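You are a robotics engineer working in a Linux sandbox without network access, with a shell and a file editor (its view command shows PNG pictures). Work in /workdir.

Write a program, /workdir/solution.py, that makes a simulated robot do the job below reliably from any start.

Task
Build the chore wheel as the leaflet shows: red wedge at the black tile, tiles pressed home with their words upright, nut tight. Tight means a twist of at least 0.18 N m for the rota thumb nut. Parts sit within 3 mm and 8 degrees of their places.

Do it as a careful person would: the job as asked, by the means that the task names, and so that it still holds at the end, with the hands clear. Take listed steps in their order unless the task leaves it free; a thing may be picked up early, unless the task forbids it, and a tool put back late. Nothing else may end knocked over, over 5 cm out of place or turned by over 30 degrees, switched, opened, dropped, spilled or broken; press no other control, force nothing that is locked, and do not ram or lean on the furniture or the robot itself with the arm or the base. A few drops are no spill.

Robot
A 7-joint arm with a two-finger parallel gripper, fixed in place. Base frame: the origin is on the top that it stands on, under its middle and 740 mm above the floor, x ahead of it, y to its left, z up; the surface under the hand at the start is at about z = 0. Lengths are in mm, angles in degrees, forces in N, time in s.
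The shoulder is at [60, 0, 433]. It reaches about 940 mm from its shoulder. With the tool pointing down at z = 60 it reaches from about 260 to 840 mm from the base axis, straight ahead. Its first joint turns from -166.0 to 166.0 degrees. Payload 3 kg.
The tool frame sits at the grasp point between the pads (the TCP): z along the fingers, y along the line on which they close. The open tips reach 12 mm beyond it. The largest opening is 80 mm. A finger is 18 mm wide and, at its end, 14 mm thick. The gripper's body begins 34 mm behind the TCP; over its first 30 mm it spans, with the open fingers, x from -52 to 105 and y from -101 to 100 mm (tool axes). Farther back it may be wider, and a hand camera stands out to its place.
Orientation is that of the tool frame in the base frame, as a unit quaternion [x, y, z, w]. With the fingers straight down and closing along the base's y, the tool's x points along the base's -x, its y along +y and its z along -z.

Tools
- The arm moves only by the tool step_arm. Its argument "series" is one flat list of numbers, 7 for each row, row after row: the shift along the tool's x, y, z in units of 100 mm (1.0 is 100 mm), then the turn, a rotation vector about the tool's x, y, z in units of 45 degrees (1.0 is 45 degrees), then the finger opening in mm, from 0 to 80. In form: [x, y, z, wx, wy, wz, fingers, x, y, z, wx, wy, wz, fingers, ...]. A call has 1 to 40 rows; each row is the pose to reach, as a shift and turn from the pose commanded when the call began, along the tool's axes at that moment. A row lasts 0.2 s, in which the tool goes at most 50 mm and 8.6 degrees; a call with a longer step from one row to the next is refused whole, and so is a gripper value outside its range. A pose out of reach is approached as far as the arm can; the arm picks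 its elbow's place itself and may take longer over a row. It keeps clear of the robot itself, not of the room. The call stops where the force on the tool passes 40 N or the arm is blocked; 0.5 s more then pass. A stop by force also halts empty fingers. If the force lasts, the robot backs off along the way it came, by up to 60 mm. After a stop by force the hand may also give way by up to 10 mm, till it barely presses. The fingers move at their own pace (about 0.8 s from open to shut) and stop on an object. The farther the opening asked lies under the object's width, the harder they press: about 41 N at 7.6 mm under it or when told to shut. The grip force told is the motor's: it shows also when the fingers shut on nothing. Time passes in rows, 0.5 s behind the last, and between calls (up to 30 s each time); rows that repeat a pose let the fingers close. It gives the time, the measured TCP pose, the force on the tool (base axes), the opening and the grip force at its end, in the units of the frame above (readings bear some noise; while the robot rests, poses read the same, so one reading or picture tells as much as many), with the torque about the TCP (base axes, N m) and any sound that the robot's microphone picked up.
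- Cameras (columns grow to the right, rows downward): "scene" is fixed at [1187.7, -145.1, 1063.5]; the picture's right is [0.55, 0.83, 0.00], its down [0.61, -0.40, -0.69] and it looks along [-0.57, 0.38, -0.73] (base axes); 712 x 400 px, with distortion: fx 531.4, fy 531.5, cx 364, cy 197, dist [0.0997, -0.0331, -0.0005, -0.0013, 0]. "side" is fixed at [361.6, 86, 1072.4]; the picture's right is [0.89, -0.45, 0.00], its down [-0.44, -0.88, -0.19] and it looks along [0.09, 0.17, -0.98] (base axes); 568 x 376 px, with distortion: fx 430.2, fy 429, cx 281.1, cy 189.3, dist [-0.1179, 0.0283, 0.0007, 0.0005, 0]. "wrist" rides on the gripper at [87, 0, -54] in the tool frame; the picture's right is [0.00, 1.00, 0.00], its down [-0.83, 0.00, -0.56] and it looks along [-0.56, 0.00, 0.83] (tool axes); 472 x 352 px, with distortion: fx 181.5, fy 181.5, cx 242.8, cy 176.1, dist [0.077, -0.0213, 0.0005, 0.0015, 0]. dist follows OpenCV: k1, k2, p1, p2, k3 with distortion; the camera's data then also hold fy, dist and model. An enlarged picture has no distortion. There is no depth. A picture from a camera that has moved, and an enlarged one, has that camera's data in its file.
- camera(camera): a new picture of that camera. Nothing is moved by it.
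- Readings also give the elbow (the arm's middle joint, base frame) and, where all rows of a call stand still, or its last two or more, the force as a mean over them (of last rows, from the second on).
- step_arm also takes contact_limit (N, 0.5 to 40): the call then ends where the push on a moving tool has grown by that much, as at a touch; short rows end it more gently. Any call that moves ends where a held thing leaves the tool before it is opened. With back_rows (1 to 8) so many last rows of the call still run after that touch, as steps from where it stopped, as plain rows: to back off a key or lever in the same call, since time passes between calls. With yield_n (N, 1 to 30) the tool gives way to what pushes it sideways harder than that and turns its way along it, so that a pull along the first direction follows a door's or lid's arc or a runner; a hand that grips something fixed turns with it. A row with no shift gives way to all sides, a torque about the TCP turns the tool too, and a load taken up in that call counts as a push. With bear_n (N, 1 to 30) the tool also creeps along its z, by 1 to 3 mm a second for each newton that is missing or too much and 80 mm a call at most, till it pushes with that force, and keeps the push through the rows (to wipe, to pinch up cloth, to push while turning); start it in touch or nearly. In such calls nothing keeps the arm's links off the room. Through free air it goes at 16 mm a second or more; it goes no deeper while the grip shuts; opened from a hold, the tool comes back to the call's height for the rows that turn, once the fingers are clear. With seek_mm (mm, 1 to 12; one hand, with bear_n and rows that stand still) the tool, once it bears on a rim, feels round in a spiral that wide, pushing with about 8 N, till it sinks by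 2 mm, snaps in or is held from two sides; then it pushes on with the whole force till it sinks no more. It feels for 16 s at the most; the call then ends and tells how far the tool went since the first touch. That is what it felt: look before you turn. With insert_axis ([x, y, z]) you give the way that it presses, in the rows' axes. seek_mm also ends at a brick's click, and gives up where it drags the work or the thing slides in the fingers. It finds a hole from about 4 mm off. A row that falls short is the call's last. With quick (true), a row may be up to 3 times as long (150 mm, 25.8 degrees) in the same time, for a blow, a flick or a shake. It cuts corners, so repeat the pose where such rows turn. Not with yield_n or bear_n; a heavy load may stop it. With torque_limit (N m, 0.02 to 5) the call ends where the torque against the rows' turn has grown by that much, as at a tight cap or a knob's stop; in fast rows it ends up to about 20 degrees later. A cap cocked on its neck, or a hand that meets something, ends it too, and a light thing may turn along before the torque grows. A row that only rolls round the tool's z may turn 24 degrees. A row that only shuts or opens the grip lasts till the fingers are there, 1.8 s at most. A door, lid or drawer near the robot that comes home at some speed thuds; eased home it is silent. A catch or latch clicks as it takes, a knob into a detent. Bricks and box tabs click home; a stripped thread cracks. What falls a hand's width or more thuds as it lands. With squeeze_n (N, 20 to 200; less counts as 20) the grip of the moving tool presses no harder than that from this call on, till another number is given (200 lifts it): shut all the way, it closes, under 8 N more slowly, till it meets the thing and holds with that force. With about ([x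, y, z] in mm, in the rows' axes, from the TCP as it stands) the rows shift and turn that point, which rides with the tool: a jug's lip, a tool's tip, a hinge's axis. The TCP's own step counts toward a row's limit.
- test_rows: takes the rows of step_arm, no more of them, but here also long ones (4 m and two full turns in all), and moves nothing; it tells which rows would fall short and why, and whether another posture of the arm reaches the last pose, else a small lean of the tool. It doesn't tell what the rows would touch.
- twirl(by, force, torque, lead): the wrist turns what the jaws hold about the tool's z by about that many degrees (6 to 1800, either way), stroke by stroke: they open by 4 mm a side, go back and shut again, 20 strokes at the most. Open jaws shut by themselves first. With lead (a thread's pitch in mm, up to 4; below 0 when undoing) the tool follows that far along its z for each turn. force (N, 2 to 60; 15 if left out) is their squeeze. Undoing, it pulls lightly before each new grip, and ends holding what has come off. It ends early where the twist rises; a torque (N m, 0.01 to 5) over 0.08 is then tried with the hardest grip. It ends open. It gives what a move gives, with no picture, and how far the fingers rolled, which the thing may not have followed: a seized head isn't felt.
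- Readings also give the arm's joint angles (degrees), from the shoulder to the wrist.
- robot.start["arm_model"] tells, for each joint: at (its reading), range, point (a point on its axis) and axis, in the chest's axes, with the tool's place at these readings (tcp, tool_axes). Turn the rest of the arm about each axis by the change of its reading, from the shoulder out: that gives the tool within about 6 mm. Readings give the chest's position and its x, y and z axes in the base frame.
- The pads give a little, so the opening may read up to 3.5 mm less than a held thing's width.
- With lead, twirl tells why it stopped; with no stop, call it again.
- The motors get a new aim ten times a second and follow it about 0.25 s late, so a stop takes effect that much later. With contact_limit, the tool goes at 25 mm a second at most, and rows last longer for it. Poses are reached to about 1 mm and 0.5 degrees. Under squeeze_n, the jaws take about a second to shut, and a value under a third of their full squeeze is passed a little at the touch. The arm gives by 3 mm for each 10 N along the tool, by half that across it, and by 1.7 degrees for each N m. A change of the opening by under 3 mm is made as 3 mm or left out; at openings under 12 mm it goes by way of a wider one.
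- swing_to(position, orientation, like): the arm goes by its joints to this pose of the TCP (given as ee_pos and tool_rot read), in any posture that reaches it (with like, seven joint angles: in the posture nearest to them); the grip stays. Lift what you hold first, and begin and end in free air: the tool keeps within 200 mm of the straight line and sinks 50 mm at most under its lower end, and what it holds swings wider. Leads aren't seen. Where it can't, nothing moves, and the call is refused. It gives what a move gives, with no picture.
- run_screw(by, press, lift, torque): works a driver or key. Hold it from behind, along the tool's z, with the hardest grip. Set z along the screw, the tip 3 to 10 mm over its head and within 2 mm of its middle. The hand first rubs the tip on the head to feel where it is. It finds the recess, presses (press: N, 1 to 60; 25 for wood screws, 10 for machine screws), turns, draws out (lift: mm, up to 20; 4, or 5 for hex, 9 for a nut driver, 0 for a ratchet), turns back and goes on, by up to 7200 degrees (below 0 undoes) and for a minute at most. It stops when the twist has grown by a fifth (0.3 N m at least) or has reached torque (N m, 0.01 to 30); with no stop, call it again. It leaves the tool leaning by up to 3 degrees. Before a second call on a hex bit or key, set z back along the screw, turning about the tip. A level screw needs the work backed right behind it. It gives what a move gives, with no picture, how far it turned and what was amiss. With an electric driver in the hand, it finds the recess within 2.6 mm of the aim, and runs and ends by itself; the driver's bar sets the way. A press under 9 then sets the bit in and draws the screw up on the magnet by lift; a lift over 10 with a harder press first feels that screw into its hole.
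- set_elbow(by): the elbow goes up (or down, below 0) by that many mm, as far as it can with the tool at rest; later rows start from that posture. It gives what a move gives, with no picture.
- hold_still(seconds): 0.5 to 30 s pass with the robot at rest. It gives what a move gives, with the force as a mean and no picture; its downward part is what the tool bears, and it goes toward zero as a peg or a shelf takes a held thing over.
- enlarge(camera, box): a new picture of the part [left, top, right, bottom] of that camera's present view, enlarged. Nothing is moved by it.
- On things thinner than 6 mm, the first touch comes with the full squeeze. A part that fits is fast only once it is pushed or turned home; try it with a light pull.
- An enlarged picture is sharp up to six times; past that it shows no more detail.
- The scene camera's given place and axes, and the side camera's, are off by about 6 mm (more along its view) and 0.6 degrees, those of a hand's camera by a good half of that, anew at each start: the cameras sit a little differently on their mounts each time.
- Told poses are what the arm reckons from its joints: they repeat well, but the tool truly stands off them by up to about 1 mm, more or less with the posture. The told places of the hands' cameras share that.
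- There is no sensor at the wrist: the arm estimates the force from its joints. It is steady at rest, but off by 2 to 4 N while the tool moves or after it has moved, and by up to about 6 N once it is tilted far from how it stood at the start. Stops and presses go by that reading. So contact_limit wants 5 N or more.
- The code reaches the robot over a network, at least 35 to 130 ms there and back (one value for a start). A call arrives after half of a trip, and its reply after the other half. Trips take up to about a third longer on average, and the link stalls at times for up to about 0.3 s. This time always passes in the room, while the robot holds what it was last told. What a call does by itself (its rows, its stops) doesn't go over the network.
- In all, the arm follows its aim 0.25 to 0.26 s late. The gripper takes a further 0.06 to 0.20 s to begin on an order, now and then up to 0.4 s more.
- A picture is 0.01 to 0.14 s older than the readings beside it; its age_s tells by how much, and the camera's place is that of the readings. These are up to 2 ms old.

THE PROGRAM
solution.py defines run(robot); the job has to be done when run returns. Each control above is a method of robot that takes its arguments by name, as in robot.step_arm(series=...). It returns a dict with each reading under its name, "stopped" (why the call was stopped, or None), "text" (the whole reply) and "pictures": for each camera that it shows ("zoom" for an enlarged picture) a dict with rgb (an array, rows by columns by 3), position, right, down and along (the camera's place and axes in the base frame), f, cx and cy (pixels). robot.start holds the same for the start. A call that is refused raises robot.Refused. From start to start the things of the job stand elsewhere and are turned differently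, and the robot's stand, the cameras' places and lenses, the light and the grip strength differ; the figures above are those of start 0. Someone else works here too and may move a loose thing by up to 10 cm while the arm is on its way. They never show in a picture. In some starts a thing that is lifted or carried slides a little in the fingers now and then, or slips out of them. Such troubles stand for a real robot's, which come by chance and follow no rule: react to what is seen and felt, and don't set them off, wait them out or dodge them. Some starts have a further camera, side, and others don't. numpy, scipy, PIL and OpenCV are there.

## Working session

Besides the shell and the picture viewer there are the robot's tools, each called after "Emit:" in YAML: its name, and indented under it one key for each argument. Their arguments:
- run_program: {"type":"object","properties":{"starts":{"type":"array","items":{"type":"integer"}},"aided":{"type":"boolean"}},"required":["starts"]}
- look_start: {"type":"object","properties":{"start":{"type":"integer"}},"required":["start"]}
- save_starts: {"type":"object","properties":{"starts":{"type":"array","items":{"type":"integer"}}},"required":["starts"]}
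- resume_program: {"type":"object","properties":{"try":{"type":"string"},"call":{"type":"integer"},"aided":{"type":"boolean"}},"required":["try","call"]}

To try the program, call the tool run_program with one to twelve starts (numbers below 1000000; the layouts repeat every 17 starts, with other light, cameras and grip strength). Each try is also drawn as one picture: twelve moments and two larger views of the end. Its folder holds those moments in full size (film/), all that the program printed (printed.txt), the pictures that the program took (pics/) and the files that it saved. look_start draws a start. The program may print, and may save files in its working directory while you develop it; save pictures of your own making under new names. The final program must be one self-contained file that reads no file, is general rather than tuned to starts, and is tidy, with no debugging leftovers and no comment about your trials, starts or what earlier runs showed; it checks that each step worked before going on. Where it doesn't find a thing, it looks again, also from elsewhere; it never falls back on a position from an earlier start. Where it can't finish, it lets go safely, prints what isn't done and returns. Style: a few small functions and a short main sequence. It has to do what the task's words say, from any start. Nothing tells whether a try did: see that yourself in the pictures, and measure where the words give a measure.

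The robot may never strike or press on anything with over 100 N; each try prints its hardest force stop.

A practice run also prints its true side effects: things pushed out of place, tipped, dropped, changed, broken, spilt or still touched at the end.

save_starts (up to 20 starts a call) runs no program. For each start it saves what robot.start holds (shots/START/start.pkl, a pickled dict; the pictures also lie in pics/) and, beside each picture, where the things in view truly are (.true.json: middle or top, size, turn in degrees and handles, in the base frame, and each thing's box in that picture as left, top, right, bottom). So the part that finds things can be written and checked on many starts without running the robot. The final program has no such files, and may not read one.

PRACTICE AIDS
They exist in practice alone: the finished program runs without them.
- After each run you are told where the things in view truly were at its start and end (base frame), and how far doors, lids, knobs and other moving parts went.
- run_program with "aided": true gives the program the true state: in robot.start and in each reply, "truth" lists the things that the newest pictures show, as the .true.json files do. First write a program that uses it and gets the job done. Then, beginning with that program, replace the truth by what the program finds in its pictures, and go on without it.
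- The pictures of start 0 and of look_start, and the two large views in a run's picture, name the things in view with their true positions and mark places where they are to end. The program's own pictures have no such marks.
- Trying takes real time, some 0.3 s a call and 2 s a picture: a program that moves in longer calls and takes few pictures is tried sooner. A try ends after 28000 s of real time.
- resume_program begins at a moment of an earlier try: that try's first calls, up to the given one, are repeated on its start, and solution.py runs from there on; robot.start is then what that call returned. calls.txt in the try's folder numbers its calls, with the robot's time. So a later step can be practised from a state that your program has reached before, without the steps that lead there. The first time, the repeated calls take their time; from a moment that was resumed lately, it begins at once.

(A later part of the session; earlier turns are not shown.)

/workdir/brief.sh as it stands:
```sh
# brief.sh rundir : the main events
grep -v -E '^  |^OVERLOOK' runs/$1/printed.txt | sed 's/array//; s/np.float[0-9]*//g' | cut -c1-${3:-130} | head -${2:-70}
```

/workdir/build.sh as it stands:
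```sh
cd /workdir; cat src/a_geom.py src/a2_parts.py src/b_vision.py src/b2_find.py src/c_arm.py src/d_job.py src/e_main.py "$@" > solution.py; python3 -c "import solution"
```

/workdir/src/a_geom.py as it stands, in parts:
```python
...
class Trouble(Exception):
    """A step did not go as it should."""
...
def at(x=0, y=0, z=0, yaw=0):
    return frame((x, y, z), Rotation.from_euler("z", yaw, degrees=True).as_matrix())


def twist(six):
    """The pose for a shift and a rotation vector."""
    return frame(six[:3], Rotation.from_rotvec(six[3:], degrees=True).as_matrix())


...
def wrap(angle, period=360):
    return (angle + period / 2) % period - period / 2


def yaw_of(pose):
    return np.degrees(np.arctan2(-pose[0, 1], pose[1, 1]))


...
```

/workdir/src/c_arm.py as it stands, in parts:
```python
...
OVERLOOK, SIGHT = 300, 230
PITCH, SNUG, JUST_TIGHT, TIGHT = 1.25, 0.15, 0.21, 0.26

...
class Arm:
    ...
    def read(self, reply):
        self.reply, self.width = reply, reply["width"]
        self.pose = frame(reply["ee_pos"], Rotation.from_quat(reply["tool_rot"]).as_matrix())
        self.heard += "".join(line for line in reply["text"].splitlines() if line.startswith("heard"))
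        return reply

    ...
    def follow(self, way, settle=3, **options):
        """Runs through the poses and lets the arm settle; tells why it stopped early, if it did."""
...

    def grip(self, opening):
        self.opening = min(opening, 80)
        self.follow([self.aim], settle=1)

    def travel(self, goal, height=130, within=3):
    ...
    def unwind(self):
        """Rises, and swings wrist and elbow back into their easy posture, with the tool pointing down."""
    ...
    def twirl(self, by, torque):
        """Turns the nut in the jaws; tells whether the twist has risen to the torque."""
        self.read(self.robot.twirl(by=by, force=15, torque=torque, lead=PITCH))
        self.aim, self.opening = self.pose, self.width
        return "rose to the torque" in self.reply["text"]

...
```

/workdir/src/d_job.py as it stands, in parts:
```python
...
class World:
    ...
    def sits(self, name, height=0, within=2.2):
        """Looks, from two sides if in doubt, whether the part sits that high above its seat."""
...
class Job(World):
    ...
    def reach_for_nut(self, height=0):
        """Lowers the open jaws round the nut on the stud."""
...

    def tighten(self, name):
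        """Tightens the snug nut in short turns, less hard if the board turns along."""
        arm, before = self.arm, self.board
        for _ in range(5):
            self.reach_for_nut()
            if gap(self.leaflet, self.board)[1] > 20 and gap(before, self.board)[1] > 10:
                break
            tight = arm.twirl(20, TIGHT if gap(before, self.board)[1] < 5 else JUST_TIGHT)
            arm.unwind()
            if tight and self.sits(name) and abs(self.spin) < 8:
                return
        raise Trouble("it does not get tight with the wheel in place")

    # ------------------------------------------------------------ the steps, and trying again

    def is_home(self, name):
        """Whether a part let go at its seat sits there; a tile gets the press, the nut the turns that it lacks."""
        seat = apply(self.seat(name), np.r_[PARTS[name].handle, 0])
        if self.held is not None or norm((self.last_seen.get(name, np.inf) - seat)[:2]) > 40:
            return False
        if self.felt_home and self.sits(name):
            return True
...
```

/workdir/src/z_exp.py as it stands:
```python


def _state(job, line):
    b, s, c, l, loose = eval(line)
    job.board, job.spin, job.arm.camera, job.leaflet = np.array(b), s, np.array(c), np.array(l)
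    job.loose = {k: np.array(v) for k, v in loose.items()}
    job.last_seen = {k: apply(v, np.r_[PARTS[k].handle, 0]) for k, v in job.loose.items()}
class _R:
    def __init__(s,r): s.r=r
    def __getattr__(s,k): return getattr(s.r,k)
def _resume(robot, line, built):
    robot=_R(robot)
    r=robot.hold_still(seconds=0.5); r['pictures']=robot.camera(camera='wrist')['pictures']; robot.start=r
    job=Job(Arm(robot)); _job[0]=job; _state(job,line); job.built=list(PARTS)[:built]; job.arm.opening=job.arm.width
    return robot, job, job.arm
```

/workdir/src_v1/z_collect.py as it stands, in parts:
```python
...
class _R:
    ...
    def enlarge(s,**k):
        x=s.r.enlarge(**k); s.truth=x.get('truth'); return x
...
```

```bash
cd /workdir && python3 - <<'EOF'
line=open('/workdir/runs/026_start46/state.txt').read().strip().split('\n')[-1][6:]
open('/workdir/src/z_e1.py','w').write('''
LINE=%r
def nut(robot):
    t={t['name']:t for t in robot.enlarge(camera='wrist',box=[0,0,472,352])['truth']}
    a,b=[t.get(k,{}).get('yaw') for k in ('rota thumb nut','rota board')]
    return (a-b)%%360,b
def run(robot):
    robot,job,arm=_resume(robot,LINE,10)
    _job[0]=None
    def spin(by,step,**k):
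        n=int(abs(by)/step); y=yaw_of(arm.pose)
        s=arm.follow([arm.aim@at(yaw=by*i/n) for i in range(1,n+1)],settle=0,**k)
        return round(wrap(y-yaw_of(arm.pose)),1),(s or '')[:40]
    for step in (2,5):
        for t in (0.05,0.1,0.15,0.2):
            print('air',step,t,spin(30,step,torque_limit=t)); spin(-30,6)
    job.reach_for_nut(); _job[0]=None
    for step in (1.5,3,6):
        arm.grip(0); print('undo',spin(-30,5),nut(robot),arm.reply['grasp_force'])
        for t in (0.12,0.2,0.25,0.3):
            arm.grip(40); arm.grip(0)
            print(step,t,spin(30,step,torque_limit=t),nut(robot),arm.heard)
        arm.grip(40); spin(-40,6)
''' % line)
EOF
sh build.sh src/z_log.py src/z_exp.py src/z_e1.py
```

```text
(no output)
```

```bash
cd /workdir && tail -25 solution.py | cut -c1-160 && ls runs | tail -3
```

```text
    job=Job(Arm(robot)); _job[0]=job; _state(job,line); job.built=list(PARTS)[:built]; job.arm.opening=job.arm.width
    return robot, job, job.arm

LINE='([[-0.20776030028177883, 0.9781797058132373, 0.0003475082080670294, 235.12758336826144], [-0.9781797651674556, -0.20776026191763716, -0.000143474237335763
def nut(robot):
    t={t['name']:t for t in robot.enlarge(camera='wrist',box=[0,0,472,352])['truth']}
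    a,b=[t.get(k,{}).get('yaw') for k in ('rota thumb nut','rota board')]
    return (a-b)%360,b
def run(robot):
    robot,job,arm=_resume(robot,LINE,10)
    _job[0]=None
    def spin(by,step,**k):
        n=int(abs(by)/step); y=yaw_of(arm.pose)
        s=arm.follow([arm.aim@at(yaw=by*i/n) for i in range(1,n+1)],settle=0,**k)
        return round(wrap(y-yaw_of(arm.pose)),1),(s or '')[:40]
    for step in (2,5):
        for t in (0.05,0.1,0.15,0.2):
            print('air',step,t,spin(30,step,torque_limit=t)); spin(-30,6)
    job.reach_for_nut(); _job[0]=None
    for step in (1.5,3,6):
        arm.grip(0); print('undo',spin(-30,5),nut(robot),arm.reply['grasp_force'])
        for t in (0.12,0.2,0.25,0.3):
            arm.grip(40); arm.grip(0)
            print(step,t,spin(30,step,torque_limit=t),nut(robot),arm.heard)
        arm.grip(40); spin(-40,6)
025_start46
026_start46
027_start46
```

Emit:
resume_program:
  try: "026_start46"
  call: 338
  aided: true

```text
start 46: the program ran to its end; ended at 811 s after 86 calls; force stops 0; side effects: none; picture: runs/028_start46/film.png
truly, at the start (base frame, mm): rota board middle [251.0, -242.0, 41.0], turned -97.0 degrees; nylon spacer middle [188.0, -23.0, 9.0], turned 90.0 degrees; rota disc middle [315.0, 45.0, 23.0], turned -90.0 degrees; hub cap middle [188.0, 113.0, 17.0], turned 90.0 degrees; red room wedge middle [184.0, -486.0, 17.0], turned -90.0 degrees; yellow room wedge middle [346.0, -486.0, 17.0], turned -90.0 degrees; blue room wedge middle [265.0, -486.0, 17.0], turned -90.0 degrees; rota thumb nut middle [188.0, 45.0, 12.0], turned 90.0 degrees; black bins tile middle [179.0, -596.0, 13.0], turned 0.0 degrees; green floors tile middle [351.0, -596.0, 13.0], turned 0.0 degrees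; purple bath tile middle [265.0, -596.0, 13.0], turned 0.0 degrees; chore wheel leaflet middle [543.0, -284.0, 133.0], turned -87.0 degrees; hulled strawberry middle [740.0, -400.0, 187.0], turned 90.0 degrees; green t-shirt middle [538.0, 129.0, 46.0], its own corners (two of the hem, then the upper outer ends) [[637.0, 86.0, 2.0], [605.0, 105.0, 2.0], [635.0, 169.0, 31.0], [635.0, 155.0, 4.0]], the middle of its top edge [480.0, 150.0, 79.0], 12% lying open; grey disc tray middle [270.0, 45.0, 6.0], turned -90.0 degrees; hulled strawberry middle [790.0, -400.0, 187.0], turned 90.0 degrees
truly, at the end (base frame, mm): rota board middle [253.0, -238.0, 41.0], turned -101.0 degrees; rota disc middle [233.0, -235.0, 47.0], turned -102.0 degrees; hub cap middle [233.0, -235.0, 58.0], turned 3.0 degrees; red room wedge middle [272.0, -243.0, 46.0], turned -102.0 degrees; yellow room wedge middle [207.0, -264.0, 46.0], turned 138.0 degrees; blue room wedge middle [221.0, -196.0, 46.0], turned 19.0 degrees; rota thumb nut middle [233.0, -234.0, 79.0], turned 146.0 degrees; black bins tile middle [329.0, -253.0, 27.0], turned -101.0 degrees; green floors tile middle [147.0, -313.0, 27.0], turned -101.0 degrees; purple bath tile middle [183.0, -129.0, 27.0], turned -101.0 degrees; grey disc tray middle [270.0, 45.0, 6.0], turned -90.0 degrees; chore wheel leaflet middle [543.0, -284.0, 133.0], turned -87.0 degrees; grey piece tray middle [264.0, -526.0, 6.0], turned -90.0 degrees; blue network plug middle [447.0, -568.0, 7.0], turned 113.0 degrees; blue network plug middle [447.0, -608.0, 7.0], turned -61.0 degrees
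air 2 0.05 (np.float64(6.8), 'stopped in row 5: the torque grew by the')
air 2 0.1 (np.float64(30.3), '')
air 2 0.15 (np.float64(30.1), '')
air 2 0.2 (np.float64(19.9), 'stopped in row 11: the torque grew by th')
air 5 0.05 (np.float64(29.7), 'stopped in row 6: the torque grew by the')
air 5 0.1 (np.float64(30.2), '')
air 5 0.15 (np.float64(6.4), 'stopped in row 3: the torque grew by the')
air 5 0.2 (np.float64(30.3), '')
  [1] see_board<see_seat<reach_for_nut [-0.14 -0.5  -0.26  0.02 -0.03  0.  ] 0.78
  [2] see_wheel<see_board<see_seat [-0.18  0.04  0.57  0.08  0.05  0.15] 0.73
undo (np.float64(-30.2), '') (274.0, -102.0) 32.4
1.5 0.12 (np.float64(6.8), 'stopped in row 6: the torque grew by the') (267.0, -102.0) 
1.5 0.2 (np.float64(16.0), 'stopped in row 13: the torque grew by th') (252.0, -102.0) 
1.5 0.25 (np.float64(1.9), 'stopped in row 3: the torque grew by the') (250.0, -102.0) 
1.5 0.3 (np.float64(0.7), 'stopped in row 3: the torque grew by the') (249.0, -102.0) 
undo (np.float64(-29.6), '') (278.0, -102.0) 31.8
3 0.12 (np.float64(12.0), 'stopped in row 6: the torque grew by the') (266.0, -102.0) 
3 0.2 (np.float64(2.0), 'stopped in row 3: the torque grew by the') (264.0, -102.0) 
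3 0.25 (np.float64(8.3), 'stopped in row 4: the torque grew by the') (259.0, -102.0) 
3 0.3 (np.float64(7.6), 'stopped in row 3: the torque grew by the') (258.0, -102.0) 
undo (np.float64(-29.8), '') (287.0, -101.0) 31.9
6 0.12 (np.float64(21.9), 'stopped in row 5: the torque grew by the') (265.0, -101.0) 
6 0.2 (np.float64(23.0), 'stopped in row 5: the torque grew by the') (254.0, -101.0) 
6 0.25 (np.float64(5.0), 'stopped in row 3: the torque grew by the') (249.0, -101.0) 
6 0.3 (np.float64(2.3), 'stopped in row 2: the torque grew by the') (247.0, -101.0)
```

```bash
cd /workdir && python3 - <<'EOF'
def sub(path, old, new):
    s=open(path).read(); assert s.count(old)==1,(path,old,s.count(old)); open(path,'w').write(s.replace(old,new))
A='src/c_arm.py'; J='src/d_job.py'
sub(A,'PITCH, SNUG, JUST_TIGHT, TIGHT = 1.25, 0.15, 0.21, 0.26','PITCH, SNUG, TIGHT = 1.25, 0.15, 0.22')
sub(A,'''    def grip(self, opening):
        self.opening = min(opening, 80)
        self.follow([self.aim], settle=1)
''','''    def grip(self, opening, **options):
        self.opening = min(opening, 80)
        self.follow([self.aim], settle=1, **options)
''')
s=open(J).read()
a=s.index('    def tighten'); b=s.index('    # ------------------------------------------------------------ the steps, and trying again')
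s=s[:a]+'''    def tighten(self, name):
        """Turns the snug nut tight and a little on, with a grip too light to strip it, and tries its twist."""
        arm = self.arm
        self.reach_for_nut()
        snug = arm.twirl(60, TIGHT)
        arm.grip(0, squeeze_n=32)
        arm.follow([arm.aim @ at(yaw=turn) for turn in range(2, 13, 2)])
        arm.grip(44)
        tight = snug and arm.twirl(60, TIGHT)
        arm.unwind()
        if not (tight and self.sits(name) and abs(self.spin) < 8):
            raise Trouble("it is not tight with the wheel in place")

'''+s[b:]
open(J,'w').write(s)
EOF
sh build.sh src/z_log.py
```

```text
(no output)
```

Emit:
run_program:
  starts: [36,38,49,50]

```text
start 36: the program ran to its end; ended at 1077 s after 479 calls; force stops 0; side effects: none; picture: runs/029_start36/film.png
truly, at the start (base frame, mm): rota board middle [383.0, 291.0, 41.0], turned -4.0 degrees; nylon spacer middle [174.0, 244.0, 9.0], turned -177.0 degrees; rota disc middle [100.0, 368.0, 23.0], turned 3.0 degrees; hub cap middle [38.0, 238.0, 17.0], turned -177.0 degrees; red room wedge middle [632.0, 234.0, 17.0], turned 1.0 degrees; yellow room wedge middle [629.0, 395.0, 17.0], turned 1.0 degrees; blue room wedge middle [631.0, 314.0, 17.0], turned 1.0 degrees; rota thumb nut middle [106.0, 241.0, 12.0], turned -177.0 degrees; black bins tile middle [742.0, 230.0, 13.0], turned 91.0 degrees; green floors tile middle [739.0, 402.0, 13.0], turned 91.0 degrees; purple bath tile middle [741.0, 316.0, 13.0], turned 91.0 degrees
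truly, at the end (base frame, mm): rota board middle [383.0, 292.0, 41.0], turned -4.0 degrees; nylon spacer middle [381.0, 272.0, 23.0], turned 103.0 degrees; rota disc middle [382.0, 272.0, 47.0], turned -4.0 degrees; hub cap middle [382.0, 272.0, 58.0], turned 103.0 degrees; red room wedge middle [385.0, 312.0, 46.0], turned -4.0 degrees; yellow room wedge middle [426.0, 248.0, 52.0], turned -114.0 degrees; blue room wedge middle [346.0, 253.0, 46.0], turned 116.0 degrees; rota thumb nut middle [381.0, 272.0, 79.0], turned -70.0 degrees; black bins tile middle [389.0, 369.0, 27.0], turned -4.0 degrees; green floors tile middle [470.0, 195.0, 27.0], turned -4.0 degrees; purple bath tile middle [283.0, 209.0, 27.0], turned -4.0 degrees; chore wheel leaflet middle [446.0, 587.0, 133.0], turned 2.0 degrees; grey disc tray middle [102.0, 323.0, 6.0], turned 3.0 degrees; grey piece tray middle [671.0, 315.0, 6.0], turned 1.0 degrees; blue network plug middle [718.0, 496.0, 7.0], turned -157.0 degrees
board<recover [ 0.17  0.07  0.13 -0.03 -0.01  9.28] 0.42
  [218] see_wheel<find_board<recover [ 0.34 -0.05  0.15 -0.01 -0.   -1.48] 0.44
  [219] see_wheel<find_board<recover [  0.34  -0.08   0.14  -0.01  -0.   -16.42] 0.44
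  [220] see_wheel<find_board<recover [ 0.12 -0.06  0.11  0.   -0.01 14.83] 0.57
  [221] see_wheel<find_board<recover [ 0.12 -0.06  0.12  0.   -0.   -0.13] 0.57
  [222] see_wheel<find_board<recover [  0.13  -0.07   0.11   0.    -0.   -15.08] 0.57
  [223] see_wheel<find_board<recover [ 0.33 -0.11  0.14 -0.01 -0.    9.97] 0.37
  [224] see_wheel<find_board<recover [ 0.29  0.02  0.15 -0.03 -0.01  3.78] 0.42
  [225] see_wheel<find_board<recover [ 0.17  0.07  0.13 -0.03 -0.01  9.28] 0.42
BOARD [381.96 272.27   0.43] -4.409488973565381 spin 0.51628980902753
  [226] see_board<see_seat<reach_for_nut [-0.67  0.22  0.19 -0.05  0.01  0.02] 0.78
  [227] see_wheel<see_board<see_seat [-0.07 -0.58  0.43  0.35 -0.31  0.13] 0.54
    feel<reach_for_nut [381.5 272.1  87.6] F [-0.6, -0.6, 0.0] w 44.4 j [-2, 10, 5, -8] t 1029.5 
    twirl<tighten [381.7 272.3  87.5] F [1.1, 0.2, 0.4] w 45.8 j [-2, 13, 5, -3] t 1042.1 fingers rolled: 9.0 | strokes: 2 | stopped: the twist at the wrist rose to the torque asked for
    grip<tighten [381.7 272.3  87.5] F [1.8, -0.5, 0.4] w 28.7 j [-2, 13, 5, -3] t 1043.5 
    tighten [381.6 272.2  87.5] F [2.8, 0.3, -0.5] w 29.3 j [-3, 18, 5, 5] t 1046.0 
    grip<tighten [381.6 272.2  87.4] F [3.2, -0.5, -0.3] w 44.4 j [-3, 18, 5, 5] t 1047.2 
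    twirl<tighten [381.4 272.1  87.5] F [1.2, 0.3, 0.6] w 45.8 j [-4, 25, 5, 17] t 1060.7 fingers rolled: 17.0 | strokes: 2 | stopped: the twist at the wrist rose to the torque asked for
    unwind<tighten [380.8 272.1 164.7] F [1.1, 0.8, -0.4] w 45.8 j [-10, 8, 15, -6] t 1064.4 
  [228] see_board<see_seat<sits [ 0.1  -0.16 -0.14  0.01  0.07  0.15] 0.8
  [229] see_wheel<see_board<see_seat [-0.04 -0.52  0.38  0.4  -0.22  0.06] 0.53
  [230] sits<tighten [ 0. -0.  0.  0. -0. -0.] 0
  [231] see_board<see_seat<sits [-0.03 -0.03 -0.08  0.04 -0.12 -0.19] 0.82
  [232] see_wheel<see_board<see_seat [ 0.22 -0.44  1.05 -0.03 -0.18 -0.43] 0.57
  [233] sits<tighten [ 0. -0.  0. -0.  0. -0.] 0
NOT SEATED nut spin 0.3 t 1071.0
nut - it is not tight with the wheel in place
Not done (gave up): tightening the nut
    back_out<stand_clear [382.8 272.7 150.3] F [1.6, -1.6, 1.0] w 45.8 j [10, -13, 13, -90] t 1072.7 
    unwind<stand_clear [382.7 273.2 165.1] F [-0.3, -0.8, 1.1] w 45.8 j [-5, 4, 15, -3] t 1077.3

start 38: the program ran to its end; ended at 1037 s after 518 calls; force stops 0; side effects: none; picture: runs/029_start38/film.png
truly, at the start (base frame, mm): rota board middle [393.0, 310.0, 41.0], turned -1.0 degrees; nylon spacer middle [183.0, 237.0, 9.0], turned -177.0 degrees; rota disc middle [108.0, 360.0, 23.0], turned 3.0 degrees; hub cap middle [47.0, 230.0, 17.0], turned -177.0 degrees; red room wedge middle [635.0, 239.0, 17.0], turned 0.0 degrees; yellow room wedge middle [635.0, 401.0, 17.0], turned 0.0 degrees; blue room wedge middle [635.0, 320.0, 17.0], turned 0.0 degrees; rota thumb nut middle [115.0, 234.0, 12.0], turned -177.0 degrees; black bins tile middle [745.0, 234.0, 13.0], turned 90.0 degrees; green floors tile middle [745.0, 406.0, 13.0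], turned 90.0 degrees; purple bath tile middle [745.0, 320.0, 13.0], turned 90.0 degrees; grey disc tray middle [111.0, 316.0, 6.0], turned 3.0 degrees
truly, at the end (base frame, mm): rota board middle [391.0, 309.0, 41.0], turned -1.0 degrees; nylon spacer middle [391.0, 289.0, 23.0], turned 107.0 degrees; rota disc middle [390.0, 288.0, 47.0], turned 1.0 degrees; hub cap middle [391.0, 288.0, 60.0], turned 123.0 degrees; red room wedge middle [390.0, 328.0, 46.0], turned 1.0 degrees; yellow room wedge middle [426.0, 269.0, 46.0], turned -119.0 degrees; blue room wedge middle [356.0, 267.0, 46.0], turned 121.0 degrees; rota thumb nut middle [390.0, 289.0, 81.0], turned -179.0 degrees; black bins tile middle [392.0, 386.0, 27.0], turned -1.0 degrees; green floors tile middle [483.0, 217.0, 27.0], turned -1.0 degrees; purple bath tile middle [295.0, 220.0, 27.0], turned -1.0 degrees; grey disc tray middle [110.0, 316.0, 6.0], turned 3.0 degrees; chore wheel leaflet middle [439.0, 614.0, 133.0], turned 2.0 degrees; grey piece tray middle [675.0, 320.0, 6.0], turned 0.0 degrees; blue network plug middle [718.0, 496.0, 7.0], turned -157.0 degrees
5, 1.7, 0.0] w 28.8 j [-6, 25, 8, 39] t 989.8 
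    tighten [390.2 289.2  86.8] F [0.6, 1.1, 1.5] w 29.4 j [-8, 30, 8, 47] t 992.1 
    grip<tighten [390.2 289.2  86.8] F [0.0, 1.1, 1.2] w 44.5 j [-8, 30, 8, 47] t 993.3 
    unwind<tighten [390.3 289.3 164.8] F [-0.1, 0.8, -1.4] w 44.5 j [-7, 6, 17, -4] t 997.6 
nut - it is not tight with the wheel in place
    back_out<recover [390.3 289.4 164.8] F [-0.1, 0.8, -1.4] w 44.5 j [-7, 6, 17, -4] t 998.7 
    unwind<recover [390.3 289.3 175. ] F [0.7, 1.7, -1.3] w 44.5 j [-8, 5, 18, -3] t 1001.2 
OVERLOOK [390.63 289.02   0.  ] True t 1005.2
  [246] find_board<recover [-0.12 -0.19  0.05  0.03  0.   -0.85] 0.71
  [247] see_wheel<find_board<recover [ 0.03 -0.24  0.19 -0.02  0.01  7.71] 0.53
  [248] see_wheel<find_board<recover [ 0.03 -0.19  0.19 -0.02  0.   -1.41] 0.54
  [249] see_wheel<find_board<recover [  0.03  -0.18   0.19  -0.02   0.   -16.3 ] 0.54
  [250] see_wheel<find_board<recover [ 0.   -0.29  0.21 -0.    0.01 14.94] 0.83
  [251] see_wheel<find_board<recover [ 0.   -0.29  0.21 -0.01  0.01 -0.02] 0.83
  [252] see_wheel<find_board<recover [ -0.    -0.29   0.21  -0.01   0.01 -14.99] 0.83
  [253] see_wheel<find_board<recover [ 0.12 -0.23  0.19 -0.01  0.02 15.1 ] 0.54
  [254] see_wheel<find_board<recover [ 0.05 -0.23  0.19 -0.01  0.01  0.69] 0.54
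  [255] see_wheel<find_board<recover [ 0.03 -0.24  0.19 -0.02  0.01  7.71] 0.53
BOARD [390.51 288.83   0.25] -0.8502620274688198 spin 2.07093090270516
  [256] see_board<see_seat<reach_for_nut [ 0.13  0.09  0.15 -0.01  0.03 -0.12] 0.75
  [257] see_wheel<see_board<see_seat [ 0.06 -0.54  0.2   0.37 -0.08 -0.05] 0.71
    feel<reach_for_nut [390.7 289.2  87.7] F [-0.9, 1.5, -0.4] w 44.5 j [-2, 7, 6, -8] t 1016.2 
    twirl<tighten [390.9 288.8  87.7] F [-0.4, -0.1, -0.1] w 45.1 j [-6, 25, 8, 39] t 1024.3 fingers rolled: 60.0 | strokes: 1
    grip<tighten [390.9 288.8  87.6] F [-0.4, -0.5, 0.0] w 28.8 j [-6, 25, 8, 39] t 1025.9 
    tighten [390.9 288.7  87.7] F [-0.8, 1.0, -1.6] w 29.4 j [-8, 29, 8, 47] t 1028.2 
    grip<tighten [390.9 288.7  87.6] F [-1.3, 1.7, -1.5] w 44.5 j [-8, 30, 8, 48] t 1029.4 
    unwind<tighten [390.9 288.6 164.8] F [-0.7, 1.9, 0.0] w 44.5 j [-7, 6, 16, -5] t 1033.7 
nut - it is not tight with the wheel in place
Not done (gave up): tightening the nut
    back_out<stand_clear [390.9 288.6 164.7] F [-0.8, 2.1, 0.1] w 44.5 j [-7, 6, 16, -4] t 1034.8 
    unwind<stand_clear [390.7 288.4 175.1] F [-1.7, 0.3, -0.8] w 44.5 j [-7, 5, 18, -4] t 1037.3

start 49: the program ran to its end; ended at 1097 s after 499 calls; force stops 0; side effects: none; picture: runs/029_start49/film.png
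truly, at the start (base frame, mm): rota board middle [261.0, -383.0, 41.0], turned -86.0 degrees; nylon spacer middle [188.0, -173.0, 9.0], turned 90.0 degrees; rota disc middle [315.0, -105.0, 23.0], turned -90.0 degrees; hub cap middle [188.0, -37.0, 17.0], turned 90.0 degrees; red room wedge middle [190.0, -635.0, 17.0], turned -90.0 degrees; yellow room wedge middle [352.0, -635.0, 17.0], turned -90.0 degrees; blue room wedge middle [271.0, -635.0, 17.0], turned -90.0 degrees; rota thumb nut middle [188.0, -105.0, 12.0], turned 90.0 degrees; black bins tile middle [184.0, -745.0, 13.0], turned 0.0 degrees; green floors tile middle [356.0, -745.0, 13.0], turned 0.0 degrees; purple bath tile middle [270.0, -745.0, 13.0], turned 0.0 degrees; grey piece tray middle [270.0, -675.0, 6.0], turned -90.0 degrees
truly, at the end (base frame, mm): rota board middle [211.0, -397.0, 41.0], turned -83.0 degrees; nylon spacer middle [191.0, -400.0, 23.0], turned 68.0 degrees; rota disc middle [191.0, -400.0, 47.0], turned -85.0 degrees; hub cap middle [192.0, -400.0, 58.0], turned -65.0 degrees; red room wedge middle [231.0, -397.0, 46.0], turned -85.0 degrees; yellow room wedge middle [174.0, -436.0, 46.0], turned 155.0 degrees; blue room wedge middle [168.0, -367.0, 46.0], turned 35.0 degrees; rota thumb nut middle [191.0, -400.0, 79.0], turned 51.0 degrees; black bins tile middle [287.0, -388.0, 27.0], turned -84.0 degrees; green floors tile middle [132.0, -501.0, 27.0], turned -83.0 degrees; purple bath tile middle [110.0, -314.0, 27.0], turned -83.0 degrees; chore wheel leaflet middle [519.0, -397.0, 133.0], turned -89.0 degrees; grey piece tray middle [270.0, -675.0, 6.0], turned -90.0 degrees; grey disc tray middle [270.0, -105.0, 6.0], turned -90.0 degrees; blue network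 plug middle [447.0, -718.0, 7.0], turned 113.0 degrees
n [ 191.2 -400.    87.3] F [-0.7, 0.0, -0.4] w 29.0 j [-11, 43, 8, 43] t 1043.0 
    grip<tighten [ 191.2 -400.    87.2] F [-1.6, 0.2, 0.2] w 44.1 j [-12, 44, 8, 44] t 1044.2 
    unwind<tighten [ 190.6 -400.2  165.2] F [-1.7, -1.4, -1.0] w 44.1 j [-1, 1, 15, 0] t 1048.5 
nut - it is not tight with the wheel in place
    back_out<recover [ 190.6 -400.1  165.1] F [-1.7, -1.4, -1.0] w 44.1 j [-1, 1, 15, 0] t 1049.7 
    unwind<recover [ 190.9 -400.2  175.2] F [-3.3, -1.2, -2.5] w 44.1 j [-2, 1, 17, 0] t 1052.3 
OVERLOOK [ 191.39 -400.17    0.  ] True t 1056.4
  [227] find_board<recover [-0.43 -2.71 -0.07  0.07 -0.06  0.72] 0.7
  [228] see_wheel<find_board<recover [ 0.08 -0.39 -0.03 -0.01 -0.01  7.49] 0.56
  [229] see_wheel<find_board<recover [ 0.08 -0.39 -0.04 -0.01 -0.02 -7.36] 0.56
  [230] see_wheel<find_board<recover [ 0.09 -0.41 -0.02 -0.01 -0.02 -8.76] 0.48
  [231] see_wheel<find_board<recover [ 0.02 -0.43 -0.02 -0.01 -0.02 14.97] 0.82
  [232] see_wheel<find_board<recover [ 0.02 -0.43 -0.02 -0.   -0.02  0.01] 0.82
  [233] see_wheel<find_board<recover [  0.02  -0.43  -0.02  -0.    -0.02 -14.95] 0.82
  [234] see_wheel<find_board<recover [ 0.18 -0.41 -0.02 -0.02 -0.   14.94] 0.56
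  [235] see_wheel<find_board<recover [ 0.11 -0.43 -0.02 -0.   -0.01  3.4 ] 0.57
  [236] see_wheel<find_board<recover [ 0.08 -0.39 -0.03 -0.01 -0.01  7.49] 0.56
BOARD [ 191.13 -399.76    0.42] -83.27788960470976 spin -1.7484929112979741
  [237] see_board<see_seat<reach_for_nut [ 0.16 -0.48 -0.17  0.06  0.02  0.03] 0.8
  [238] see_wheel<see_board<see_seat [-0.19 -0.2   0.27 -0.08 -0.06  0.02] 0.78
    feel<reach_for_nut [ 191.2 -400.4   87. ] F [-1.1, -0.5, 0.1] w 44.1 j [-1, 7, 4, -3] t 1067.6 
    twirl<tighten [ 190.8 -400.3   86.9] F [-1.6, -1.1, 0.2] w 45.5 j [-10, 40, 7, 33] t 1083.3 fingers rolled: 60.0 | strokes: 2
    grip<tighten [ 190.7 -400.2   86.9] F [-1.7, -1.0, 0.3] w 29.4 j [-10, 40, 7, 33] t 1084.9 
    tighten [ 190.9 -400.    86.9] F [-0.3, -1.4, 0.7] w 29.0 j [-12, 44, 8, 42] t 1087.3 
    grip<tighten [ 190.9 -400.1   86.8] F [-0.5, -0.9, 0.8] w 44.1 j [-12, 44, 8, 42] t 1088.5 
    unwind<tighten [ 190.5 -399.7  165.3] F [-1.7, -1.1, -1.5] w 44.1 j [-2, 1, 15, -1] t 1092.8 
nut - it is not tight with the wheel in place
Not done (gave up): tightening the nut
    back_out<stand_clear [ 190.4 -399.6  165.1] F [-1.7, -1.0, -1.5] w 44.1 j [-2, 2, 15, -1] t 1094.0 
    unwind<stand_clear [ 190.5 -400.1  175. ] F [-1.3, -2.0, -0.3] w 44.1 j [-2, 1, 17, -1] t 1096.6

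start 50: the program ran to its end; ended at 1256 s after 578 calls; force stops 1, the hardest at 40 N; side effects: none; picture: runs/029_start50/film.png
truly, at the start (base frame, mm): rota board middle [315.0, -248.0, 41.0], turned -90.0 degrees; nylon spacer middle [235.0, -30.0, 9.0], turned 87.0 degrees; rota disc middle [366.0, 32.0, 23.0], turned -93.0 degrees; hub cap middle [243.0, 106.0, 17.0], turned 87.0 degrees; red room wedge middle [240.0, -483.0, 17.0], turned -90.0 degrees; yellow room wedge middle [402.0, -482.0, 17.0], turned -90.0 degrees; blue room wedge middle [321.0, -482.0, 17.0], turned -90.0 degrees; rota thumb nut middle [239.0, 38.0, 12.0], turned 87.0 degrees; black bins tile middle [235.0, -593.0, 13.0], turned 0.0 degrees; green floors tile middle [407.0, -592.0, 13.0], turned 0.0 degrees; purple bath tile middle [321.0, -592.0, 13.0], turned 0.0 degrees; grey piece tray middle [321.0, -522.0, 6.0], turned -90.0 degrees
truly, at the end (base frame, mm): rota board middle [312.0, -246.0, 41.0], turned -91.0 degrees; nylon spacer middle [292.0, -246.0, 23.0], turned -49.0 degrees; rota disc middle [292.0, -246.0, 47.0], turned -90.0 degrees; hub cap middle [291.0, -246.0, 60.0], turned -5.0 degrees; red room wedge middle [332.0, -246.0, 46.0], turned -90.0 degrees; yellow room wedge middle [272.0, -281.0, 46.0], turned 149.0 degrees; blue room wedge middle [272.0, -211.0, 46.0], turned 30.0 degrees; rota thumb nut middle [292.0, -246.0, 81.0], turned 153.0 degrees; black bins tile middle [389.0, -247.0, 27.0], turned -91.0 degrees; green floors tile middle [221.0, -339.0, 27.0], turned -91.0 degrees; purple bath tile middle [223.0, -151.0, 27.0], turned -91.0 degrees; chore wheel leaflet middle [584.0, -226.0, 133.0], turned -92.0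 degrees; grey piece tray middle [321.0, -522.0, 6.0], turned -90.0 degrees; grey disc tray middle [321.0, 34.0, 6.0], turned -93.0 degrees; blue network plug middle [497.0, -568.0, 7.0], turned 113.0 degrees; blue network plug middle [497.0, -608.0, 7.0], turned -61.0 degrees
rd<see_seat [-0.49  0.19  0.37  0.05  0.05 -0.  ] 0.71
    go<reach_for_nut [ 292.1 -246.7  106.9] F [2.0, 0.1, -0.2] w 42.9 j [2, 28, -2, -21] t 1205.0 stops so far: 1, the hardest at 40 N
    feel<reach_for_nut [ 292.5 -246.5   87.3] F [-1.2, -0.4, -0.1] w 42.9 j [6, 27, -6, -22] t 1207.0 stops so far: 1, the hardest at 40 N
    twirl<tighten [ 292.4 -246.9   87.2] F [1.3, -0.9, -0.9] w 45.2 j [8, 40, -5, -4] t 1220.7 stops so far: 1, the hardest at 40 N | fingers rolled: 22.0 | strokes: 2 | stopped: the twist at the wrist rose to the torque asked for
    grip<tighten [ 292.4 -246.9   87.1] F [1.0, -0.8, 0.0] w 29.0 j [8, 40, -5, -4] t 1222.2 stops so far: 1, the hardest at 40 N
    tighten [ 292.2 -246.8   87.2] F [-1.1, -2.6, -0.8] w 29.6 j [8, 45, -5, 3] t 1224.5 stops so far: 1, the hardest at 40 N
    grip<tighten [ 292.2 -246.9   87.1] F [0.8, -2.2, 0.3] w 43.5 j [8, 46, -5, 3] t 1225.7 stops so far: 1, the hardest at 40 N
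    twirl<tighten [ 292.  -246.7   87. ] F [-0.7, -2.1, 0.0] w 46.1 j [8, 53, -4, 14] t 1239.5 stops so far: 1, the hardest at 40 N | fingers rolled: 16.0 | strokes: 2 | stopped: the twist at the wrist rose to the torque asked for
    go<unwind [ 292.  -246.   164.5] F [1.2, -1.0, -2.3] w 46.1 j [-33, 24, 9, 40] t 1241.8 stops so far: 1, the hardest at 40 N
    unwind<tighten [ 292.3 -246.4  164.8] F [1.2, -1.1, -1.4] w 46.1 j [-23, 16, 9, -11] t 1243.7 stops so far: 1, the hardest at 40 N
  [326] see_board<see_seat<sits [-0.05  0.22  0.3   0.01 -0.01 -0.06] 0.75
  [327] see_wheel<see_board<see_seat [-0.48  0.05  0.33 -0.04 -0.1   0.01] 0.7
  [328] sits<tighten [ 0.  0.  0. -0.  0. -0.] 0
    go<travel [ 293.  -247.2  150.5] F [0.5, 0.1, -1.1] w 46.1 j [-1, 3, 6, -102] t 1249.9 stops so far: 1, the hardest at 40 N
  [329] see_board<see_seat<sits [-0.19  0.37 -0.24 -0.06  0.08  0.02] 0.79
  [330] see_wheel<see_board<see_seat [-0.6  -0.02  0.33  0.04 -0.04 -0.07] 0.71
  [331] sits<tighten [-0.  0.  0. -0. -0.  0.] 0
NOT SEATED nut spin 0.6 t 1249.9
nut - it is not tight with the wheel in place
Not done (gave up): tightening the nut
    back_out<stand_clear [ 293.  -247.2  150.5] F [0.5, 0.1, -1.2] w 46.1 j [-1, 3, 6, -102] t 1251.6 stops so far: 1, the hardest at 40 N
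    go<unwind [ 293.3 -247.7  164.3] F [0.6, -0.7, -0.7] w 46.1 j [-1, 2, 9, -101] t 1253.3 stops so far: 1, the hardest at 40 N
    unwind<stand_clear [ 293.7 -247.5  164.5] F [-1.6, -1.3, -2.1] w 46.1 j [-17, 12, 9, -9] t 1256.2 stops so far: 1, the hardest at 40 N
```

```bash
cd /workdir; for r in 36 38; do echo == $r; sh brief.sh 029_start$r 200 110 | grep -v -E '^SEEN|^BOARD' | head -36; done
```

```text
== 36
CALIB [382.16 271.8   -0.06] -3.7881502673319303 [ 89.22   0.41 -54.74]
GRASP purple tile yaw 90 lean 0 56 [750.39  24.96  25.16 181.06] t 59.9
SEATED purple tile spin 0 t 105.1
GRASP green tile yaw 180 lean 20 24 [789.26  30.68  27.29 -88.92] t 105.1
SEATED green tile spin 0 t 158.4
GRASP black tile yaw 90 lean 0 56 [720.12  18.68  24.41 180.9 ] t 158.4
SEATED black tile spin 0 t 196.0
GRASP spacer yaw 75 lean 42 40 [270.01  65.02  18.93  74.93] t 196.0
SEATED spacer spin 0 t 237.0
GRASP disc yaw 90 lean 0 28 [370.88  83.77  36.09  92.58] t 237.0
SEATED disc spin 0 t 276.5
GRASP blue wedge yaw 65 lean 0 13 [649.56  28.6   26.99  66.01] t 276.5
SEATED blue wedge spin -0.0 t 309.6
GRASP yellow wedge yaw 90 lean 0 13 [691.    34.59  26.79  91.04] t 309.6
SEATED yellow wedge spin -0.1 t 344.6
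GRASP red wedge yaw 90 lean 0 13 [616.28  21.9   27.62  91.03] t 344.6
SEATED red wedge spin 0.0 t 378.6
GRASP cap yaw 90 lean 40 43 [239.7   95.3   33.96  89.46] t 378.6
SEATED cap spin 4.3 t 415.8
GRASP nut yaw 75 lean 33 30 [248.33  79.27  27.54  77.93] t 435.9
GRASP nut yaw 120 lean 0 30 [533.18  36.98  33.49  40.92] t 465.7
SEATED nut spin 0.6 t 666.2
nut - it is not tight with the wheel in place
nut - it is not tight with the wheel in place
NOT SEATED nut spin 0.4 t 823.6
nut - it is not tight with the wheel in place
NOT SEATED nut spin 0.4 t 886.5
nut - it is not tight with the wheel in place
NOT SEATED nut spin 0.3 t 962.8
nut - it is not tight with the wheel in place
nut - it is not tight with the wheel in place
NOT SEATED nut spin 0.3 t 1071.0
nut - it is not tight with the wheel in place
Not done (gave up): tightening the nut
== 38
CALIB [392.53 289.94  -0.05] -0.6325816328359493 [ 84.93  -1.17 -55.44]
GRASP purple tile yaw 90 lean 0 56 [755.    25.05  24.99 179.97] t 59.5
SEATED purple tile spin 0 t 103.4
GRASP green tile yaw 90 lean 20 56 [795.53  30.68  26.73 180.02] t 103.4
SEATED green tile spin 0 t 138.6
GRASP black tile yaw 90 lean 0 56 [722.86  18.86  24.36 179.92] t 138.6
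SEATED black tile spin 0 t 175.6
GRASP spacer yaw 75 lean 42 40 [267.8   62.6   18.95  74.57] t 175.6
SEATED spacer spin 0 t 212.7
GRASP disc yaw 90 lean 0 28 [364.21  82.38  35.96  93.15] t 212.7
disc - it does not go in
disc - it found no way there; nothing moved
GRASP disc yaw 90 lean 0 28 [364.07  82.42  36.45  93.4 ] t 281.5
SEATED disc spin 0 t 318.0
GRASP blue wedge yaw 90 lean 0 13 [655.14  28.82  27.19  89.94] t 318.0
SEATED blue wedge spin 0.2 t 350.9
GRASP yellow wedge yaw 90 lean 0 13 [697.9   34.68  27.04  90.08] t 350.9
SEATED yellow wedge spin 1.6 t 390.1
GRASP red wedge yaw 90 lean 0 13 [619.82  22.23  26.89  89.88] t 390.1
red wedge - the fingers missed it
GRASP red wedge yaw 90 lean 0 13 [675.16  22.12  28.41  92.82] t 424.5
SEATED red wedge spin 1.7 t 466.9
GRASP cap yaw 90 lean 47 43 [230.77  93.17  33.82  90.45] t 466.9
SEATED cap spin 2.0 t 503.7
GRASP nut yaw 75 lean 40 30 [242.53  77.    25.61  75.34] t 503.7
GRASP nut yaw 120 lean 0 30 [552.49  38.53  34.54  44.53] t 533.3
SEATED nut spin 2.1 t 685.4
NOT SEATED nut spin 2.0 t 734.2
nut - it is not tight with the wheel in place
NOT SEATED nut spin 2.0 t 800.3
nut - it is not tight with the wheel in place
NOT SEATED nut spin 2.0 t 861.5
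nut - it is not tight with the wheel in place
NOT SEATED nut spin 2.0 t 923.2
nut - it is not tight with the wheel in place
nut - it is not tight with the wheel in place
```

```bash
cd /workdir && for r in 49 50; do echo == $r; sh brief.sh 029_start$r 200 110 | grep -v -E '^SEEN' | head -48; done
```

```text
== 49
BOARD [ 241.43 -387.35    0.  ] -85.53099798452885 spin 0
setting up - the board was not made out
BOARD [ 192.46 -407.01    0.  ] -82.72769779105735 spin 0
CALIB [ 192.36 -405.03    0.09] -82.13472622012709 [ 84.73   1.06 -47.78]
GRASP purple tile yaw -90 lean 0 56 [774.11 -74.22  25.75 -89.74] t 101.5
SEATED purple tile spin 0 t 151.3
GRASP green tile yaw 90 lean 20 56 [801.51 -68.28  27.84  90.33] t 151.3
SEATED green tile spin 0 t 199.5
GRASP black tile yaw -90 lean 0 56 [756.01 -80.54  24.71 -89.92] t 199.5
SEATED black tile spin 0 t 237.7
GRASP spacer yaw -60 lean 42 40 [215.76 -53.51  19.72 -60.47] t 237.7
spacer - it does not go in
BOARD [ 192.04 -404.27    0.16] -82.15334299991088 spin 0
SEATED spacer spin 0 t 302.8
GRASP disc yaw -60 lean 0 28 [275.68 -22.4   36.24 -29.82] t 302.8
SEATED disc spin 0 t 341.5
GRASP blue wedge yaw 90 lean 0 13 [667.53 -72.01  27.93   0.24] t 341.5
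SEATED blue wedge spin -0.3 t 376.4
GRASP yellow wedge yaw 90 lean 0 13 [696.51 -65.63  27.86   0.38] t 376.4
SEATED yellow wedge spin 0.3 t 412.7
GRASP red wedge yaw 90 lean 0 13 [647.25 -78.88  27.75   0.17] t 412.7
SEATED red wedge spin -0.3 t 448.9
GRASP cap yaw -15 lean 47 43 [133.12 -16.29  33.96 -15.97] t 448.9
SEATED cap spin -0.3 t 487.8
GRASP nut yaw -45 lean 40 30 [166.21 -39.45  22.   -45.08] t 487.8
GRASP nut yaw -30 lean 0 30 [534.73 -68.06  34.42 -67.2 ] t 518.9
SEATED nut spin -1.9 t 716.0
NOT SEATED nut spin -2.1 t 764.6
nut - it is not tight with the wheel in place
BOARD [ 191.83 -400.85    0.5 ] -83.06011569913984 spin -1.752295074803922
NOT SEATED nut spin -2.0 t 828.6
nut - it is not tight with the wheel in place
BOARD [ 191.78 -400.08    0.55] -83.09544371771251 spin -1.732788792641582
NOT SEATED nut spin -2.0 t 892.7
nut - it is not tight with the wheel in place
BOARD [ 191.36 -400.52    0.54] -83.12089999691378 spin -1.7601388575188726
NOT SEATED nut spin -2.1 t 956.1
nut - it is not tight with the wheel in place
BOARD [ 190.89 -400.31    0.57] -83.20498220277452 spin -1.763376986408821
nut - it is not tight with the wheel in place
BOARD [ 190.71 -400.11    0.46] -83.14006693134475 spin -1.7358837628017085
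nut - it is not tight with the wheel in place
BOARD [ 191.13 -399.76    0.42] -83.27788960470976 spin -1.7484929112979741
nut - it is not tight with the wheel in place
Not done (gave up): tightening the nut
== 50
BOARD [ 298.46 -248.31    0.  ] -90.44117216861576 spin 0
CALIB [ 295.18 -248.03   -0.12] -90.37148450634656 [ 93.79  -0.12 -58.49]
GRASP purple tile yaw 90 lean 0 56 [647.44 -66.24  25.41  90.1 ] t 61.9
SEATED purple tile spin 0 t 111.8
GRASP green tile yaw 90 lean 0 56 [686.44 -59.65  25.59  90.21] t 111.8
SEATED green tile spin 0 t 152.6
GRASP black tile yaw 90 lean 0 56 [618.28 -73.59  24.49  90.  ] t 152.6
SEATED black tile spin 0 t 187.8
GRASP spacer yaw 45 lean 42 40 [177.84  -9.73  19.48  45.32] t 187.8
SEATED spacer spin 0 t 228.3
GRASP disc yaw -30 lean 0 28 [307.51   5.8   36.1   -3.11] t 228.3
disc - it does not go in
disc - the board was not found
BOARD [ 293.32 -247.17    0.07] -90.35112867039123 spin 0
GRASP disc yaw -30 lean 0 28 [307.53   5.84  36.22  -2.96] t 382.1
SEATED disc spin 0 t 418.7
GRASP blue wedge yaw 90 lean 0 13 [546.56 -61.99  28.1    0.27] t 418.7
SEATED blue wedge spin 0.3 t 454.3
GRASP yellow wedge yaw 90 lean 0 13 [588.7  -54.98  27.99   0.36] t 454.3
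SEATED yellow wedge spin -0.0 t 490.0
GRASP red wedge yaw 90 lean 0 13 [513.55 -70.03  27.48   0.08] t 490.0
SEATED red wedge spin 0.7 t 526.4
GRASP cap yaw 150 lean 0 43 [211.29  30.1   32.24 149.24] t 526.4
cap - it slipped out of the fingers
BOARD [ 293.27 -246.87   -0.32] -90.29658660597852 spin 0.5458865564209173
GRASP cap yaw 30 lean 20 43 [209.2   30.37  34.44  29.76] t 570.7
NOT SEATED cap spin 0.5 t 614.1
cap - it does not sit in its place
BOARD [ 293.09 -246.92   -0.05] -90.36669539974967 spin 0.5850951781600261
SEATED cap spin 0.6 t 635.7
GRASP nut yaw 165 lean 0 30 [183.47  12.32  19.78 160.93] t 635.7
SEATED nut spin 0.5 t 813.6
NOT SEATED nut spin 0.5 t 867.0
nut - it is not tight with the wheel in place
BOARD [ 291.82 -247.05    0.24] -90.27961984308264 spin 0.5685156739251671
NOT SEATED nut spin 0.5 t 931.0
nut - it is not tight with the wheel in place
BOARD [ 292.04 -246.59    0.38] -90.34032260573355 spin 0.655863923653182
NOT SEATED nut spin 0.5 t 992.0
nut - it is not tight with the wheel in place
BOARD [ 291.25 -246.94    0.3 ] -90.34906618599678 spin 0.6315568252204178
NOT SEATED nut spin 0.5 t 1056.0
nut - it is not tight with the wheel in place
BOARD [ 292.98 -246.12    0.16] -90.55085863419957 spin 0.6084676174036449
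NOT SEATED nut spin 0.5 t 1122.1
nut - it is not tight with the wheel in place
BOARD [ 292.65 -246.42    0.15] -90.70312996659088 spin 0.6158849905062066
NOT SEATED nut spin 0.5 t 1185.5
```

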